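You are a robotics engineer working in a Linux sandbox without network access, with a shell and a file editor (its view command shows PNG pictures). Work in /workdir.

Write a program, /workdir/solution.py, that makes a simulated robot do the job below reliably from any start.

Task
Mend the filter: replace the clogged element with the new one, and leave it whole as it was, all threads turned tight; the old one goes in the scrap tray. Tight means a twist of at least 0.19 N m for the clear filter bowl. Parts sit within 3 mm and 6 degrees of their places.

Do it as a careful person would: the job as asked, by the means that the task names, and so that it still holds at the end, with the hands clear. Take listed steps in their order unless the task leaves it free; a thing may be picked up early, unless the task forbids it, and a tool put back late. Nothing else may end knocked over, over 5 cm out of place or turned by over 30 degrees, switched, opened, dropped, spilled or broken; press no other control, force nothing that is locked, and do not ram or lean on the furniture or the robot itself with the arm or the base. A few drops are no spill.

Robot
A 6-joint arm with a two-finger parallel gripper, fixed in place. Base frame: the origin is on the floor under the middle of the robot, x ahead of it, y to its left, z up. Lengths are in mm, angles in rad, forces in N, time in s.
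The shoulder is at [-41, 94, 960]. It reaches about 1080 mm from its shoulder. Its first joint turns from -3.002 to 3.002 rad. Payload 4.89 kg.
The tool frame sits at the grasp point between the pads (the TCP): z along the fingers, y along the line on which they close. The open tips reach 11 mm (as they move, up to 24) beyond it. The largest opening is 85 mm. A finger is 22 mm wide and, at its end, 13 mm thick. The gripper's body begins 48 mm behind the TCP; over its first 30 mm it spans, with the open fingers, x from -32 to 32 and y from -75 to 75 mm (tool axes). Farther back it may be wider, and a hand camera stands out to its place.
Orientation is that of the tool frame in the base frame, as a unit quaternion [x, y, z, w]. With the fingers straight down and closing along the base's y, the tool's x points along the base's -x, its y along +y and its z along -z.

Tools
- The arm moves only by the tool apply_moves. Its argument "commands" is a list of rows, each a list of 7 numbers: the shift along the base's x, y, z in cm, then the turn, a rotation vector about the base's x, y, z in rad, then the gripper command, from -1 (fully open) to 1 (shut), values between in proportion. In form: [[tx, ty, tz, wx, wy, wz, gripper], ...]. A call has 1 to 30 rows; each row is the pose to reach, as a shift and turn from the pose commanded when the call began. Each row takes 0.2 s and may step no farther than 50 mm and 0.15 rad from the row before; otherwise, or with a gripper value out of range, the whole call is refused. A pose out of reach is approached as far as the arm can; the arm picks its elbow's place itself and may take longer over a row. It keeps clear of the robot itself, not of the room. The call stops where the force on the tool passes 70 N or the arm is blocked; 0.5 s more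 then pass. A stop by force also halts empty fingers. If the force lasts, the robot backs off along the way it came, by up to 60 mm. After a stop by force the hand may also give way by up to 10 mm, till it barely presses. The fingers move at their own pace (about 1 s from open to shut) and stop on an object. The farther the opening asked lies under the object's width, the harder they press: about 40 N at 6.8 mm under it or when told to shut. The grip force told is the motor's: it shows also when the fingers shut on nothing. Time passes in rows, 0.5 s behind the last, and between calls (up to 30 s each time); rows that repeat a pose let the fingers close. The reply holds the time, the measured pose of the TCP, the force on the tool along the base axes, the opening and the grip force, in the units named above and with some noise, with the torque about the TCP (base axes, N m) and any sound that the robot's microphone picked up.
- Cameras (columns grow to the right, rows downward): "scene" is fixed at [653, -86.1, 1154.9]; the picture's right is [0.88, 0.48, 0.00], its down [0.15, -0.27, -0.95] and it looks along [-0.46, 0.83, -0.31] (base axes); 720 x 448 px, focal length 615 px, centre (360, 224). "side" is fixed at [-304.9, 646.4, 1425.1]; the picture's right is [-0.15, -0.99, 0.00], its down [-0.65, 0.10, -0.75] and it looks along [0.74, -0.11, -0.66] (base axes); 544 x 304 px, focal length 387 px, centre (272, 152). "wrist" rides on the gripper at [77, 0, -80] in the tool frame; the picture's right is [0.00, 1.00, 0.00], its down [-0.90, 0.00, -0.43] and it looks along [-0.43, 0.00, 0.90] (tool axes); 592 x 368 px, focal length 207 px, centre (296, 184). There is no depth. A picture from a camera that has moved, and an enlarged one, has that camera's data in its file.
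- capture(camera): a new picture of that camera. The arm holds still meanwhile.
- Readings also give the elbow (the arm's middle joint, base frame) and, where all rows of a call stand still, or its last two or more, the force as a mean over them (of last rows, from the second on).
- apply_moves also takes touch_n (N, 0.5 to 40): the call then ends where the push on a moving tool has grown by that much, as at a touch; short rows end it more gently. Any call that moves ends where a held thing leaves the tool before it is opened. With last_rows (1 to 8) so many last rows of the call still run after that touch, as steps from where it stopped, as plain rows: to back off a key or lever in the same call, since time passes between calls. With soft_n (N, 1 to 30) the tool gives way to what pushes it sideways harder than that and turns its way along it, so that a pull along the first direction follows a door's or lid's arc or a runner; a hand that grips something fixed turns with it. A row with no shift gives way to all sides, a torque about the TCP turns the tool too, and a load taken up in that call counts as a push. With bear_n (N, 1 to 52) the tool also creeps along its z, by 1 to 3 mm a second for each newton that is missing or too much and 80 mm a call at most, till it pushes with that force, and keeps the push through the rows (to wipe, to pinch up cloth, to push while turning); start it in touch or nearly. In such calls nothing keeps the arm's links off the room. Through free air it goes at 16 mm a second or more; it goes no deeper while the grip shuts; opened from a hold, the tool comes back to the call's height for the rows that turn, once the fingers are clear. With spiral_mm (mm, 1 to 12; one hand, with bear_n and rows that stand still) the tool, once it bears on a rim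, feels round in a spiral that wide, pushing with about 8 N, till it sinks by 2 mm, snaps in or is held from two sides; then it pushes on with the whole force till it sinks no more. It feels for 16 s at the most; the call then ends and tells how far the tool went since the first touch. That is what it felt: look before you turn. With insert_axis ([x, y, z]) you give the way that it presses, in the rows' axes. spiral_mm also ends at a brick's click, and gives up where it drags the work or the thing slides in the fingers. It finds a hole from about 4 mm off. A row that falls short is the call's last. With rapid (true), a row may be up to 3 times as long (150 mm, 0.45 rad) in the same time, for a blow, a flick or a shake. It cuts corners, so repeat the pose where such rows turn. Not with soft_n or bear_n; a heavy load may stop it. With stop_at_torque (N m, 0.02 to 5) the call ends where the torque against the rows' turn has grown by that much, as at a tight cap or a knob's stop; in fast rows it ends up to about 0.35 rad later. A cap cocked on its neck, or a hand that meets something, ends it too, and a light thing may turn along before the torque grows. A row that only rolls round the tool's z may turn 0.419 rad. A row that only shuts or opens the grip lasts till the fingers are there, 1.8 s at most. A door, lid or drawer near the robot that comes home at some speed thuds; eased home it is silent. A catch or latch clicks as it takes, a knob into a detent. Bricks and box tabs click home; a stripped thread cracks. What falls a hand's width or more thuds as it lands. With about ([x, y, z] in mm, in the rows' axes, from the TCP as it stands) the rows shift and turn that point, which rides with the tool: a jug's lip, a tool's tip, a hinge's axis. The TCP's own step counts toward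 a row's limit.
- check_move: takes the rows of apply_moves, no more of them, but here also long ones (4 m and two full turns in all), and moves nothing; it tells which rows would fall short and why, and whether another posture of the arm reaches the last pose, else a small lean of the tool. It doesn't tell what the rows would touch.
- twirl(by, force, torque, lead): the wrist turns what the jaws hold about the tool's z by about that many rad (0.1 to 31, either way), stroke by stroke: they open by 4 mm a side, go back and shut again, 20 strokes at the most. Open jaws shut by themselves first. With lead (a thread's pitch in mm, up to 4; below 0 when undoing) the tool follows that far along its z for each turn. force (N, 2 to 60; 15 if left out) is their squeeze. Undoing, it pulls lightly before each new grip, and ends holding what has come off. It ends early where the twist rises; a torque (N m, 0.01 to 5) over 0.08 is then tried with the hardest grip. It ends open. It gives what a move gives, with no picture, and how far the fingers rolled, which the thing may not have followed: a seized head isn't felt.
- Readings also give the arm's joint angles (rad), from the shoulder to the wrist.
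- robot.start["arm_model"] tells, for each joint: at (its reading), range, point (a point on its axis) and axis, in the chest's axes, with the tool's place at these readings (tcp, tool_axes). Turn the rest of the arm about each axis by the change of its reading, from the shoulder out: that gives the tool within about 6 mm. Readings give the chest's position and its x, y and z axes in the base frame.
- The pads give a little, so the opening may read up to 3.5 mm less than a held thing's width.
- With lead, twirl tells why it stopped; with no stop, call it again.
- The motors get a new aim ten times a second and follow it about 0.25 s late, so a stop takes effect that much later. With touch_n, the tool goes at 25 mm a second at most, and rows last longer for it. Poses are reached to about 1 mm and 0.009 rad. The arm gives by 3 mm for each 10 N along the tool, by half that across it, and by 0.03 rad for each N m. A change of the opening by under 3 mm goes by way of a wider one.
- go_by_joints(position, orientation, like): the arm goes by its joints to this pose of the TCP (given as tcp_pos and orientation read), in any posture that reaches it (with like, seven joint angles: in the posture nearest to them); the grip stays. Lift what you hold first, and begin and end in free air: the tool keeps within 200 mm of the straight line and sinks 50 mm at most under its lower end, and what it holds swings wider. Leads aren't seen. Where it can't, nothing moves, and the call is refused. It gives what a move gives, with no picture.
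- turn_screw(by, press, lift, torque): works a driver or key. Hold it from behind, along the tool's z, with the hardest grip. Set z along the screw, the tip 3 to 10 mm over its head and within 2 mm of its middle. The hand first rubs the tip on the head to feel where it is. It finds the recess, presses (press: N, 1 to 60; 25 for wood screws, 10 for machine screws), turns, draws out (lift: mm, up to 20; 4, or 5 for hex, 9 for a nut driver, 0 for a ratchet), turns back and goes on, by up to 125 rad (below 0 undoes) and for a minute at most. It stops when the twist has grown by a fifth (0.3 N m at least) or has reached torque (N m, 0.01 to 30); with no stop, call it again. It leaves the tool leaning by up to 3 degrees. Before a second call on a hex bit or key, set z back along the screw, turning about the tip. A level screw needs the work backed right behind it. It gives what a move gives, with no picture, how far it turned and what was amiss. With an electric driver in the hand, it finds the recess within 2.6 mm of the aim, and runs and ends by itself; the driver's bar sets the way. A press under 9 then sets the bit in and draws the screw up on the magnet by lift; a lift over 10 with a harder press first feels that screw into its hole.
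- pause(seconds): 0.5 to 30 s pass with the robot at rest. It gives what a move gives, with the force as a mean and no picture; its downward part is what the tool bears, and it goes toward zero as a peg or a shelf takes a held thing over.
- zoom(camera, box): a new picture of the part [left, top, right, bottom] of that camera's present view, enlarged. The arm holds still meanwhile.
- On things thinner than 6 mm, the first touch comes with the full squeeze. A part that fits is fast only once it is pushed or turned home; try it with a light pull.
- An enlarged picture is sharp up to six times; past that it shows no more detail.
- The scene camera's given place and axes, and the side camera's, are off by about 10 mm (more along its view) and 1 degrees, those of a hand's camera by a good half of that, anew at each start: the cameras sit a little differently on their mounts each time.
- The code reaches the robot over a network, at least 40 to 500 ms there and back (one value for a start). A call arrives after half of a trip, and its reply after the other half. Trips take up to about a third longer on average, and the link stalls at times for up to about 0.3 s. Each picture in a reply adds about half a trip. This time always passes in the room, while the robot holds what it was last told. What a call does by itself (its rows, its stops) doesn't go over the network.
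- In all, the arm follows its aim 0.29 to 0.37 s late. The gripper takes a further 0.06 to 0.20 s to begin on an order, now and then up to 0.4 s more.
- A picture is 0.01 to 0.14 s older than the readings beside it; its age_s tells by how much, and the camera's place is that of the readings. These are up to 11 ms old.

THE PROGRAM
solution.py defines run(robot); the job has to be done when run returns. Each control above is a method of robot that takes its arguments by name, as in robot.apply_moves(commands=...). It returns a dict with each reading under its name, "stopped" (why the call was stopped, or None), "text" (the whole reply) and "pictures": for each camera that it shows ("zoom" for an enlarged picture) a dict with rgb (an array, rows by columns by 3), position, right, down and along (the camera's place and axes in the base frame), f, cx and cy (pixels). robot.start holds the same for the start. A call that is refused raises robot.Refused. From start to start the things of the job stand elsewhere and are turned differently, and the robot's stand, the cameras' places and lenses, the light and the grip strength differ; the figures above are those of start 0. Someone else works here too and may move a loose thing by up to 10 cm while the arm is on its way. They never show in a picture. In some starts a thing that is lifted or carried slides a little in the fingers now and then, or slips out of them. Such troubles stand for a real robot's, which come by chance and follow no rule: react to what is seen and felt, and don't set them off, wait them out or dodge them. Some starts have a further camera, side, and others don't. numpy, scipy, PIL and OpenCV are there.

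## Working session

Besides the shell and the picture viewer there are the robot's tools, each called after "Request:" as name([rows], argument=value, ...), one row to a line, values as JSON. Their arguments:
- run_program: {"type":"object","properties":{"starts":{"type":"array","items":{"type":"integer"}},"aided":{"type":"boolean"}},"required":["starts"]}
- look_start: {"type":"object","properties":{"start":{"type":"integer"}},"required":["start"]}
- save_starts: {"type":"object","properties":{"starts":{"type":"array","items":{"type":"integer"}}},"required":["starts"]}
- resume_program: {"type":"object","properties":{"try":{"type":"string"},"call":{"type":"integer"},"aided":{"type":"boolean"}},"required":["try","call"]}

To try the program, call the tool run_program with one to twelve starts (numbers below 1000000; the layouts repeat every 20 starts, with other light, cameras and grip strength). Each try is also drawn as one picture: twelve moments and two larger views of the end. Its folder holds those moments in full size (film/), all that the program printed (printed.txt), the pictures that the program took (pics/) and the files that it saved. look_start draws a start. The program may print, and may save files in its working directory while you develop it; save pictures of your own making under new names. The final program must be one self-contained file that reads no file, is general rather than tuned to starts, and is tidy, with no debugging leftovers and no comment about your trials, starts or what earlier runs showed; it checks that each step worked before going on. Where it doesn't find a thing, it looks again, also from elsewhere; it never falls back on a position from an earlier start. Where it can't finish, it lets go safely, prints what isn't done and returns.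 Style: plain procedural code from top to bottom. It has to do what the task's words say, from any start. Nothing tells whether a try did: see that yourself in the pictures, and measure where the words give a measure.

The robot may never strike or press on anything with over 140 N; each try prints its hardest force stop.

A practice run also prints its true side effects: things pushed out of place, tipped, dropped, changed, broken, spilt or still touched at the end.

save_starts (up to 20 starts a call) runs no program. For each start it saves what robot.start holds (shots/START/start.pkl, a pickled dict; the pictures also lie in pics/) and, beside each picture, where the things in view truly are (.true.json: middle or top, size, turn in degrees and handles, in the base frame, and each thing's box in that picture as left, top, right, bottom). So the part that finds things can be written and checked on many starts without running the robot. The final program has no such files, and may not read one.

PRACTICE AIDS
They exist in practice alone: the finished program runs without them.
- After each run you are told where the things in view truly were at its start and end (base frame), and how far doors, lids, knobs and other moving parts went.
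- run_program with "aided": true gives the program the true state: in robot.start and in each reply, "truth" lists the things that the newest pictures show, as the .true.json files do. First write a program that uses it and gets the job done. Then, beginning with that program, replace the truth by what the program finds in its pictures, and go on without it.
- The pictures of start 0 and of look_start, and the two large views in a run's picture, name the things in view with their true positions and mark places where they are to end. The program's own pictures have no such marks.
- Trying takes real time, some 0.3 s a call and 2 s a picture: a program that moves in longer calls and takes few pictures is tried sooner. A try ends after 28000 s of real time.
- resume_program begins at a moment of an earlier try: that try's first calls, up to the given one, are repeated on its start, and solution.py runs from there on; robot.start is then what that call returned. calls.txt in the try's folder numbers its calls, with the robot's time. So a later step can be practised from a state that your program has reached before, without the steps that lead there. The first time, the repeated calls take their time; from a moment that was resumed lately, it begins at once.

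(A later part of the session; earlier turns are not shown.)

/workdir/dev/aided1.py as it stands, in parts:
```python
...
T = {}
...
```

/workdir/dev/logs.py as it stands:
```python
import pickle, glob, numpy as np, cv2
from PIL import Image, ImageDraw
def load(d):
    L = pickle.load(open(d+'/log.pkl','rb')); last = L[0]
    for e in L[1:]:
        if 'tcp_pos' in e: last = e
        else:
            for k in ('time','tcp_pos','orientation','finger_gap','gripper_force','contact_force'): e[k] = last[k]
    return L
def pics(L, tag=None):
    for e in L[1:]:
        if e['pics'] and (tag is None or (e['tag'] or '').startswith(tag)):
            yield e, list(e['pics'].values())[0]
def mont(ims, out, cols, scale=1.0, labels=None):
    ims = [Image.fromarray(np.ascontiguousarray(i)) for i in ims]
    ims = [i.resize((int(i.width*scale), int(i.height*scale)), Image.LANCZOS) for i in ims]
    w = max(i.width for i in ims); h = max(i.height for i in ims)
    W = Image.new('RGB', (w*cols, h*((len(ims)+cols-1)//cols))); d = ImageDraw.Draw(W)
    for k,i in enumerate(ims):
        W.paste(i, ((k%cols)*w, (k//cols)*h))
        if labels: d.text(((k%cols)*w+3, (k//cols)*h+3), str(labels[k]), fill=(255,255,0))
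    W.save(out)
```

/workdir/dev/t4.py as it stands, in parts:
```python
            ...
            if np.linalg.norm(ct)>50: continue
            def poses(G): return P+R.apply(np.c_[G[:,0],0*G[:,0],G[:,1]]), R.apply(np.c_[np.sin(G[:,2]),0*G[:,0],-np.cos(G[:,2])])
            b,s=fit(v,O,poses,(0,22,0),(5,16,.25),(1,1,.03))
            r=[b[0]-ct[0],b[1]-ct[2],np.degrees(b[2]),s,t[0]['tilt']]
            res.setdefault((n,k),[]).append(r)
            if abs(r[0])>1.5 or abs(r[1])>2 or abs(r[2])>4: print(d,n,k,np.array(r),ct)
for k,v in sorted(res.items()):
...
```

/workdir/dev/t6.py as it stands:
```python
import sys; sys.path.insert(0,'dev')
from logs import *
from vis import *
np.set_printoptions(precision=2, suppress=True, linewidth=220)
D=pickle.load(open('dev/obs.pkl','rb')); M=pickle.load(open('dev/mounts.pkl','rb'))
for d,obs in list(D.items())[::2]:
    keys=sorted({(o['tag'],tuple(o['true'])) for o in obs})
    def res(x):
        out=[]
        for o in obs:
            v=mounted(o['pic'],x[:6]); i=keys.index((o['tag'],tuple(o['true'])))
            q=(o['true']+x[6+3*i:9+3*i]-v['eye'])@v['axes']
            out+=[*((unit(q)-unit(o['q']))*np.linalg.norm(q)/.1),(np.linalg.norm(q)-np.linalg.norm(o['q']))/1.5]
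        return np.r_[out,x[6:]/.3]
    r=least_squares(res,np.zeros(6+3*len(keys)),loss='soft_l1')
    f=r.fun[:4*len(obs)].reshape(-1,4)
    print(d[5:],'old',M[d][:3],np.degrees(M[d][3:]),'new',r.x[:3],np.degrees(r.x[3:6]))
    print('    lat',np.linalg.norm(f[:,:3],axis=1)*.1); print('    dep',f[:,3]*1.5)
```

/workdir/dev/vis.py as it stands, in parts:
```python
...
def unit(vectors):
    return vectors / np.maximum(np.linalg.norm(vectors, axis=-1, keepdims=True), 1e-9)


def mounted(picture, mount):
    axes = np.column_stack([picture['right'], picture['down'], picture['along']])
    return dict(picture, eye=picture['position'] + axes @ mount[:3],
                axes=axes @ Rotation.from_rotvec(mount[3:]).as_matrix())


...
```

```bash
cd /workdir && cat > dev/t7.py <<'E'
import sys; sys.path.insert(0,'dev')
from vis import *
np.set_printoptions(precision=2, suppress=True, linewidth=220)
DOWN=Rotation.from_quat([0,1,0,0])
def pic(dy,pitch,h):
    R=Rotation.from_euler('ZY',[dy,-pitch])*DOWN; p=-R.apply([0,0,h])
    return dict(position=p+R.apply([77,0,-80]),right=R.apply([0,1,0]),down=R.apply([-.9025,0,-.4305]),along=R.apply([-.4305,0,.9025]))
def res(x,views):
    out=[]
    for w in views:
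        v0=mounted(pic(*w),np.zeros(6)); v=mounted(pic(*w),x[:6]); q0=-v0['eye']@v0['axes']; q=(x[6:]-v['eye'])@v['axes']; n=np.linalg.norm(q0)
        out+=[*((unit(q)-unit(q0))*n/.15),(np.linalg.norm(q)-n)/(n/110)]
    return np.r_[out,x[:3]/6,x[3:6]/.015]
def jac(f,x): return np.stack([(f(x+d)-f(x-d))/2e-5 for d in np.eye(9)*1e-5],1)
def xyerr(x,h):
    v0=mounted(pic(0,0,h),np.zeros(6)); v=mounted(pic(0,0,h),x[:6]); d=v['axes']@(-v0['eye']@v0['axes']); return (v['eye']+d*(x[8]-v['eye'][2])/d[2])[:2]
for views in ([(0,0,110),(1,.35,100),(2.3,0,60),(-1,.3,70),(-2.6,0,60)],
  [(0,0,200),(0,.35,100),(1.2,0,120),(-1.2,0,50),(-2.7,0,90),(-2.7,0,-12)],
  [(0,0,200),(0,.4,90),(0,0,45),(-1.4,0,45),(-2.8,0,45),(-2.8,0,-12)],
  [(0,0,160),(0,.45,70),(0.4,0,45),(-2.8,0,45),(-2.8,0,-12)],
  [(0,0,160),(0,.45,70),(0.4,0,45),(-1.2,0,90),(-2.8,0,45),(-2.8,0,-12)],
  [(0,0,160),(0,.45,70),(0.4,0,45),(-1.2,0,90),(-2.8,0,30)],
  ):
    J=jac(lambda x:res(x,views),np.zeros(9)); C=np.linalg.inv(J.T@J)
    print(np.sqrt(np.diag(C))[6:], [np.sqrt(np.diag(A@C@A.T)) for A in (jac(lambda x:xyerr(x,h),np.zeros(9)) for h in (200,77,37,-13))])
E
python3 dev/t7.py
cat >> dev/t6.py <<'E'
E
sed -i 's/list(D.items())\[::2\]/list(D.items())/; s/^    print(d\[5:\].*$/    M2[d]=r.x[:6]/; s/^    print(.    lat.*$//; s/^D=pickle/M2={}; D=pickle/; s/return np.r_\[out,x\[6:\]\/.3\]/return np.r_[out,x[6:]\/.3,x[:3]\/6,x[3:6]\/.012]/' dev/t6.py; echo "pickle.dump(M2,open('dev/mounts2.pkl','wb'))" >> dev/t6.py; python3 dev/t6.py
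sed -i 's/mounts.pkl/mounts2.pkl/' dev/t4.py dev/t3.py
python3 - <<'E'
s=open('dev/t4.py').read()
s=s.replace("def poses(G): return P+R.apply(np.c_[G[:,0],0*G[:,0],G[:,1]]), R.apply(np.c_[np.sin(G[:,2]),0*G[:,0],-np.cos(G[:,2])])",
"def poses(G):\n                A=R.apply(np.c_[np.sin(G[:,1]),0*G[:,0],-np.cos(G[:,1])]); return P-A*G[:,:1], A")
s=s.replace("(0,22,0),(5,16,.25),(1,1,.03))","(24,0),(22,.5),(1,.03))").replace("r=[b[0]-ct[0],b[1]-ct[2],np.degrees(b[2]),s,t[0]['tilt']]","r=[0,b[0]-ct[2],np.degrees(b[1]),s,t[0]['tilt']]").replace("abs(r[2])>4","abs(r[2])>3")
open('dev/t4b.py','w').write(s)
E
time python3 dev/t4b.py 1
```

```text
[0.09 0.1  0.53] [array([0.53, 0.55]), array([0.1 , 0.07]), array([0.21, 0.19]), array([0.49, 0.41])]
[0.09 0.08 0.61] [array([0.16, 0.15]), array([0.09, 0.07]), array([0.12, 0.09]), array([0.21, 0.14])]
[0.1  0.09 0.55] [array([0.19, 0.18]), array([0.09, 0.07]), array([0.1 , 0.08]), array([0.19, 0.12])]
[0.12 0.09 0.53] [array([0.27, 0.24]), array([0.1 , 0.08]), array([0.11, 0.07]), array([0.21, 0.13])]
[0.1  0.08 0.51] [array([0.24, 0.22]), array([0.09, 0.07]), array([0.1 , 0.07]), array([0.2 , 0.12])]
[0.11 0.09 0.52] [array([0.25, 0.24]), array([0.1 , 0.08]), array([0.12, 0.09]), array([0.29, 0.15])]
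runs/011_start1 clear 7 [ 0.   33.3  27.33  1.17  0.  ] [-0.2  -0.45 14.5 ]
runs/011_start10 clear 7 [ 0.   33.85 27.33  1.03  1.  ] [-0.51  0.18 13.5 ]
runs/011_start11 clear 7 [ 0.   30.95 29.31  1.13  1.  ] [ 0.12  0.38 14.3 ]
runs/011_start13 clear 7 [ 0.   34.15 28.19  1.19  0.  ] [ 0.02 -0.01 14.1 ]
runs/011_start15 clear 7 [ 0.   19.65 29.31  1.11  0.  ] [-0.1   0.11 13.8 ]
runs/011_start4 clear 7 [ 0.   -1.55 -3.35  1.67  0.  ] [ 0.62 -0.56 13.7 ]
runs/011_start5 clear 7 [ 0.    9.5  26.81  1.08  0.  ] [ 0.76  0.55 20.2 ]
runs/011_start9 clear 7 [ 0.   26.9  30.77  1.15  0.  ] [-0.32  0.01 14.  ]
runs/012_start0 clear 7 [ 0.   35.31 28.19  1.27  0.  ] [-1.73  0.06 14.89]
runs/012_start12 clear 7 [ 0.   21.7  25.95  1.24  0.  ] [ 0.81 -0.5  19.9 ]
runs/012_start16 clear 7 [ 0.   29.55 27.07  1.11  1.  ] [ 0.48 -0.12 14.5 ]
runs/012_start18 clear 7 [ 0.   27.   26.81  1.16  1.  ] [ 0.23 -0.41 16.5 ]
runs/012_start22 clear 7 [ 0.   40.2  27.93  1.26  1.  ] [ 0.03 -0.33 13.7 ]
runs/012_start25 clear 7 [ 0.   26.7  25.7   1.16  0.  ] [-1.08 -0.19 18.9 ]
runs/012_start33 clear 7 [ 0.   30.35 29.05  1.1   0.  ] [-0.57  0.16 14.2 ]
runs/012_start39 clear 6 [  0.   -13.78  27.93   1.08  58.  ] [-9.38 -0.34 21.33]
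runs/012_start39 clear 7 [ 0.   65.92  4.47  0.74 90.  ] [ -7.55  -0.31 -23.27]
('clear', 0) 24   min [ 0.   -0.85 -1.38  2.59  0.  ]   med [0.   0.1  0.56 3.11 0.  ]   max [0.   0.75 2.23 3.45 1.  ]
('clear', 1) 24   min [ 0.   -1.8  -2.23  2.35  0.  ]   med [ 0.   -0.35  0.69  2.75  0.  ]   max [0.   1.15 1.98 3.05 0.  ]
('clear', 2) 24   min [ 0.   -1.5  -1.12  2.14  0.  ]   med [ 0.   -0.27  0.39  2.48  0.  ]   max [0.   1.1  1.98 2.97 1.  ]
('clear', 4) 23   min [ 0.   -0.95 -0.86  1.96  0.  ]   med [ 0.   -0.35  0.26  2.31  0.  ]   max [0.   0.86 1.98 2.7  0.  ]
('clear', 5) 23   min [ 0.   -1.44 -0.86  2.44  0.  ]   med [ 0.   -0.3   0.52  2.75  0.  ]   max [0.   1.35 1.98 3.   1.  ]
('clear', 6) 23   min [  0.   -13.78  -1.63   1.08   0.  ]   med [0.   0.15 0.86 3.07 0.  ]   max [ 0.    1.35 27.93  3.49 58.  ]
('clear', 7) 23   min [ 0.   -1.55 -3.35  0.74  0.  ]   med [ 0.   26.7  26.81  1.19  0.  ]   max [ 0.   65.92 30.77  1.76 90.  ]
('clogged', 0) 24   min [ 0.   -1.05 -1.46  2.05  0.  ]   med [ 0.    0.3  -0.73  2.39  0.  ]   max [0.   1.   1.89 2.64 0.  ]
('clogged', 1) 24   min [ 0.   -1.35 -0.6   2.28  0.  ]   med [0.   0.32 0.26 2.62 0.  ]   max [0.   1.55 0.86 2.9  1.  ]
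('clogged', 2) 24   min [ 0.   -1.05 -1.12  2.36  0.  ]   med [ 0.    0.42 -0.56  2.81  0.  ]   max [0.   1.3  1.12 3.2  1.  ]
('clogged', 4) 24   min [ 0.   -1.2  -0.86  2.34  0.  ]   med [ 0.    0.42 -0.26  2.85  0.  ]   max [0.   1.5  0.26 3.06 1.  ]
('new', 0) 23   min [ 0.   -0.9  -0.26  2.68  0.  ]   med [0.   0.1  0.26 3.12 0.  ]   max [0.   1.55 0.77 3.41 0.  ]
('new', 1) 23   min [ 0.   -1.25 -0.26  2.58  0.  ]   med [0.   0.14 0.26 3.01 0.  ]   max [0.   1.65 0.77 3.31 1.  ]
('new', 2) 23   min [ 0.   -0.9  -0.26  2.25  0.  ]   med [0.   0.15 0.52 3.   0.  ]   max [0.   1.5  0.77 3.2  1.  ]
('new', 3) 23   min [ 0.   -0.51 -0.34  2.22  0.  ]   med [0.   0.3  0.26 2.83 0.  ]   max [0.   1.7  0.86 3.12 1.  ]
real	0m49.565s
user	0m46.482s
sys	0m3.104s
```

```bash
cd /workdir && python3 - <<'E'
import json,glob,pickle,numpy as np
for s in range(20):
    T={}
    for f in glob.glob(f'shots/{s}/pics/*.true.json'):
        j=json.load(open(f)); j=j if isinstance(j,list) else j.get('things',j)
        for t in j: T[t['name']]=t
    g=lambda n: np.array(T[n].get('centre',T[n].get('top')))
    print(s,[(n[:5],g(n).tolist(),int(np.hypot(*(g(n)[:2]-[60,0]))),T[n].get('yaw')) for n in ('clogged element','new element','scrap tray') if n in T])
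st=pickle.load(open('shots/0/start.pkl','rb')); print(st['arm_model']); print([k for k in st]); print(T.keys())
E
cp solution.py dev/solution_aided.py
cat > solution.py <<'E'
import numpy as np
def run(robot):
    for rows in ([[20,20,-10,0,0,0,-1]], [[20,20,-10,0,0,0,-1],[40,40,-20,0,0,0,-1]], [[31,31,-20,0,0,0,-1]], [[0,0,0,0,0,4,-1]]):
        r = robot.check_move(commands=rows); print(r)
E
```

```text
0 [('clogg', [340.0, 685.0, 799.0], 740, 0.0), ('new e', [112.0, 707.0, 767.0], 708, 103.0), ('scrap', [525.0, 625.0, 744.0], 779, 0.0)]
1 [('clogg', [440.0, 735.0, 799.0], 827, 0.0), ('new e', [312.0, 749.0, 767.0], 790, -28.0), ('scrap', [625.0, 675.0, 744.0], 880, 0.0)]
2 [('clogg', [440.0, 535.0, 799.0], 656, 0.0), ('new e', [497.0, 410.0, 767.0], 599, -103.0), ('scrap', [625.0, 475.0, 755.0], 738, 0.0)]
3 [('clogg', [540.0, 535.0, 799.0], 718, 0.0), ('new e', [388.0, 620.0, 767.0], 701, 97.0), ('scrap', [725.0, 475.0, 744.0], 817, 0.0)]
4 [('clogg', [390.0, 735.0, 799.0], 805, 0.0), ('new e', [214.0, 594.0, 767.0], 613, 174.0), ('scrap', [575.0, 675.0, 744.0], 849, 0.0)]
5 [('clogg', [540.0, 585.0, 799.0], 756, 0.0), ('new e', [430.0, 602.0, 767.0], 706, 115.0), ('scrap', [454.0, 459.0, 755.0], 604, -3.0)]
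6 [('clogg', [490.0, 585.0, 799.0], 726, 0.0), ('new e', [488.0, 463.0, 767.0], 630, 5.0), ('scrap', [675.0, 525.0, 744.0], 808, 0.0)]
7 [('clogg', [340.0, 535.0, 799.0], 603, 0.0), ('new e', [364.0, 657.0, 767.0], 723, 163.0), ('scrap', [525.0, 475.0, 755.0], 664, 0.0)]
8 [('clogg', [540.0, 585.0, 799.0], 756, 0.0), ('new e', [353.0, 556.0, 767.0], 628, 158.0), ('scrap', [725.0, 525.0, 744.0], 847, 0.0)]
9 [('clogg', [390.0, 635.0, 799.0], 715, 0.0), ('new e', [436.0, 496.0, 767.0], 622, 137.0), ('scrap', [575.0, 575.0, 755.0], 771, 0.0)]
10 [('clogg', [490.0, 535.0, 799.0], 686, 0.0), ('new e', [459.0, 451.0, 767.0], 602, 123.0), ('scrap', [675.0, 475.0, 744.0], 777, 0.0)]
11 [('clogg', [490.0, 635.0, 799.0], 766, 0.0), ('new e', [372.0, 715.0, 767.0], 780, -43.0), ('scrap', [675.0, 575.0, 744.0], 841, 0.0)]
12 [('clogg', [440.0, 685.0, 799.0], 783, 0.0), ('new e', [286.0, 622.0, 767.0], 661, -11.0), ('scrap', [625.0, 625.0, 744.0], 842, 0.0)]
13 [('clogg', [540.0, 535.0, 799.0], 718, 0.0), ('new e', [717.0, 569.0, 767.0], 869, -9.0), ('scrap', [725.0, 475.0, 744.0], 817, 0.0)]
14 [('clogg', [390.0, 685.0, 799.0], 760, 0.0), ('new e', [302.0, 666.0, 767.0], 708, 45.0), ('scrap', [575.0, 625.0, 744.0], 809, 0.0)]
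15 [('clogg', [540.0, 585.0, 799.0], 756, 0.0), ('new e', [459.0, 650.0, 767.0], 762, 49.0), ('scrap', [494.0, 488.0, 755.0], 653, -11.0)]
16 [('clogg', [440.0, 535.0, 799.0], 656, 0.0), ('new e', [326.0, 543.0, 767.0], 604, -171.0), ('scrap', [625.0, 475.0, 744.0], 738, 0.0)]
17 [('clogg', [340.0, 585.0, 799.0], 648, 0.0), ('new e', [209.0, 580.0, 767.0], 598, -78.0), ('scrap', [525.0, 525.0, 744.0], 701, 0.0)]
18 [('clogg', [490.0, 635.0, 799.0], 766, 0.0), ('new e', [321.0, 703.0, 767.0], 749, -62.0), ('scrap', [675.0, 575.0, 755.0], 841, 0.0)]
19 [('clogg', [490.0, 635.0, 799.0], 766, 0.0), ('new e', [534.0, 763.0, 767.0], 898, -73.0), ('scrap', [391.0, 552.0, 744.0], 643, -179.0)]
{'at': [0.82275, -0.00227, 0.0, 1.68686, 1.68459, 1.57115, 0.8224], 'range': [[-2.96706, 2.96706], [-1.65806, 1.95477], [0.0, 0.0], [0.03491, 2.86234], [-1.15192, 4.76475], [-2.96706, 2.96706], [-3.05433, 3.05433]], 'point': [[60.0, 0.0, 0.0], [-41.2, 93.9, 0.0], [-41.2, 93.9, 0.0], [54.2, 4.0, 425.0], [319.1, 289.5, 380.5], [226.0, 375.9, 380.5], [294.1, 449.2, 280.6]], 'axis': [[0.0, 0.0, 1.0], [-0.733, 0.6802, 0.0], [0.0, 0.0, 0.0], [-0.733, 0.6802, 0.0], [0.733, -0.6802, 0.0], [-0.6802, -0.733, -0.0002], [0.0004, -0.0001, -1.0]], 'slides': [False, False, False, False, False, False, False], 'tcp': [294.2, 449.2, 138.5], 'tool_axes': [[-1.0, -0.0003, -0.0004], [-0.0003, 1.0, -0.0001], [0.0004, -0.0001, -1.0]]}
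['stopped', 'text', 'time', 'tcp_pos', 'orientation', 'contact_force', 'wrist_torque', 'finger_gap', 'gripper_force', 'joint angles', 'elbow', 'chest position', 'chest axes', 'pictures', 'arm_model']
dict_keys(['new element', 'clear filter bowl', 'clogged element', 'scrap tray', 'thick washer', 'wooden parts board', 'orange suction cup', 'gripper flange'])
```

Request:
run_program(starts=[0], aided=true)

```text
start 0: the program ran to its end; ended at 1 s after 4 calls; force stops 0; side effects: none; picture: runs/013_start0/film.png
truly, at the start (base frame, mm): new element middle [112.0, 707.0, 767.0], turned 103.0 degrees; clear filter bowl middle [340.0, 685.0, 804.0], turned 0.0 degrees; clogged element middle [340.0, 685.0, 799.0], turned 0.0 degrees; scrap tray top [525.0, 625.0, 744.0], turned 0.0 degrees
truly, at the end (base frame, mm): new element middle [112.0, 707.0, 767.0], turned 103.0 degrees; clear filter bowl middle [340.0, 685.0, 804.0], turned 0.0 degrees; clogged element middle [340.0, 685.0, 799.0], turned 0.0 degrees; scrap tray top [525.0, 625.0, 744.0], turned 0.0 degrees
e last pose from here)', 'truth': [{'name': 'new element', 'centre': [112.0, 707.0, 767.0], 'size': [33.0, 33.0, 54.0], 'yaw': 103.0, 'tilt': 0, 'foot_top_z': [740.0, 794.0]}, {'name': 'clear filter bowl', 'centre': [340.0, 685.0, 804.0], 'size': [56.0, 56.0, 64.0], 'yaw': 0.0, 'tilt': 0, 'foot_top_z': [772.0, 836.0]}, {'name': 'clogged element', 'centre': [340.0, 685.0, 799.0], 'size': [33.0, 33.0, 54.0], 'yaw': 0.0, 'tilt': 0, 'foot_top_z': [772.0, 826.0]}, {'name': 'scrap tray', 'top': [525.0, 625.0, 744.0], 'size': [114.0, 94.0], 'yaw': 0.0}], 'pictures': {}}
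{'stopped': None, 'text': 'would fall short: row 1 (row 1: joint 3 at its end (1 is at the shoulder); short by 31.0 mm and 0.0 rad; no clear posture reaches the last pose from here; it does with the tool turned by [0.524, 0.0, 0.0] rad about the base axes)', 'would fall short': 'row 1 (row 1: joint 3 at its end (1 is at the shoulder); short by 31.0 mm and 0.0 rad; no clear posture reaches the last pose from here; it does with the tool turned by [0.524, 0.0, 0.0] rad about the base axes)', 'truth': [{'name': 'new element', 'centre': [112.0, 707.0, 767.0], 'size': [33.0, 33.0, 54.0], 'yaw': 103.0, 'tilt': 0, 'foot_top_z': [740.0, 794.0]}, {'name': 'clear filter bowl', 'centre': [340.0, 685.0, 804.0], 'size': [56.0, 56.0, 64.0], 'yaw': 0.0, 'tilt': 0, 'foot_top_z': [772.0, 836.0]}, {'name': 'clogged element', 'centre': [340.0, 685.0, 799.0], 'size': [33.0, 33.0, 54.0], 'yaw': 0.0, 'tilt': 0, 'foot_top_z': [772.0, 826.0]}, {'name': 'scrap tray', 'top': [525.0, 625.0, 744.0], 'size': [114.0, 94.0], 'yaw': 0.0}], 'pictures': {}}
{'stopped': None, 'text': 'would fall short: row 1 (row 1: joint 6 at its end (1 is at the shoulder); short by 2.0 mm and 0.105 rad; another posture of the arm reaches the last pose)', 'would fall short': 'row 1 (row 1: joint 6 at its end (1 is at the shoulder); short by 2.0 mm and 0.105 rad; another posture of the arm reaches the last pose)', 'truth': [{'name': 'new element', 'centre': [112.0, 707.0, 767.0], 'size': [33.0, 33.0, 54.0], 'yaw': 103.0, 'tilt': 0, 'foot_top_z': [740.0, 794.0]}, {'name': 'clear filter bowl', 'centre': [340.0, 685.0, 804.0], 'size': [56.0, 56.0, 64.0], 'yaw': 0.0, 'tilt': 0, 'foot_top_z': [772.0, 836.0]}, {'name': 'clogged element', 'centre': [340.0, 685.0, 799.0], 'size': [33.0, 33.0, 54.0], 'yaw': 0.0, 'tilt': 0, 'foot_top_z':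 [772.0, 826.0]}, {'name': 'scrap tray', 'top': [525.0, 625.0, 744.0], 'size': [114.0, 94.0], 'yaw': 0.0}], 'pictures': {}}
```

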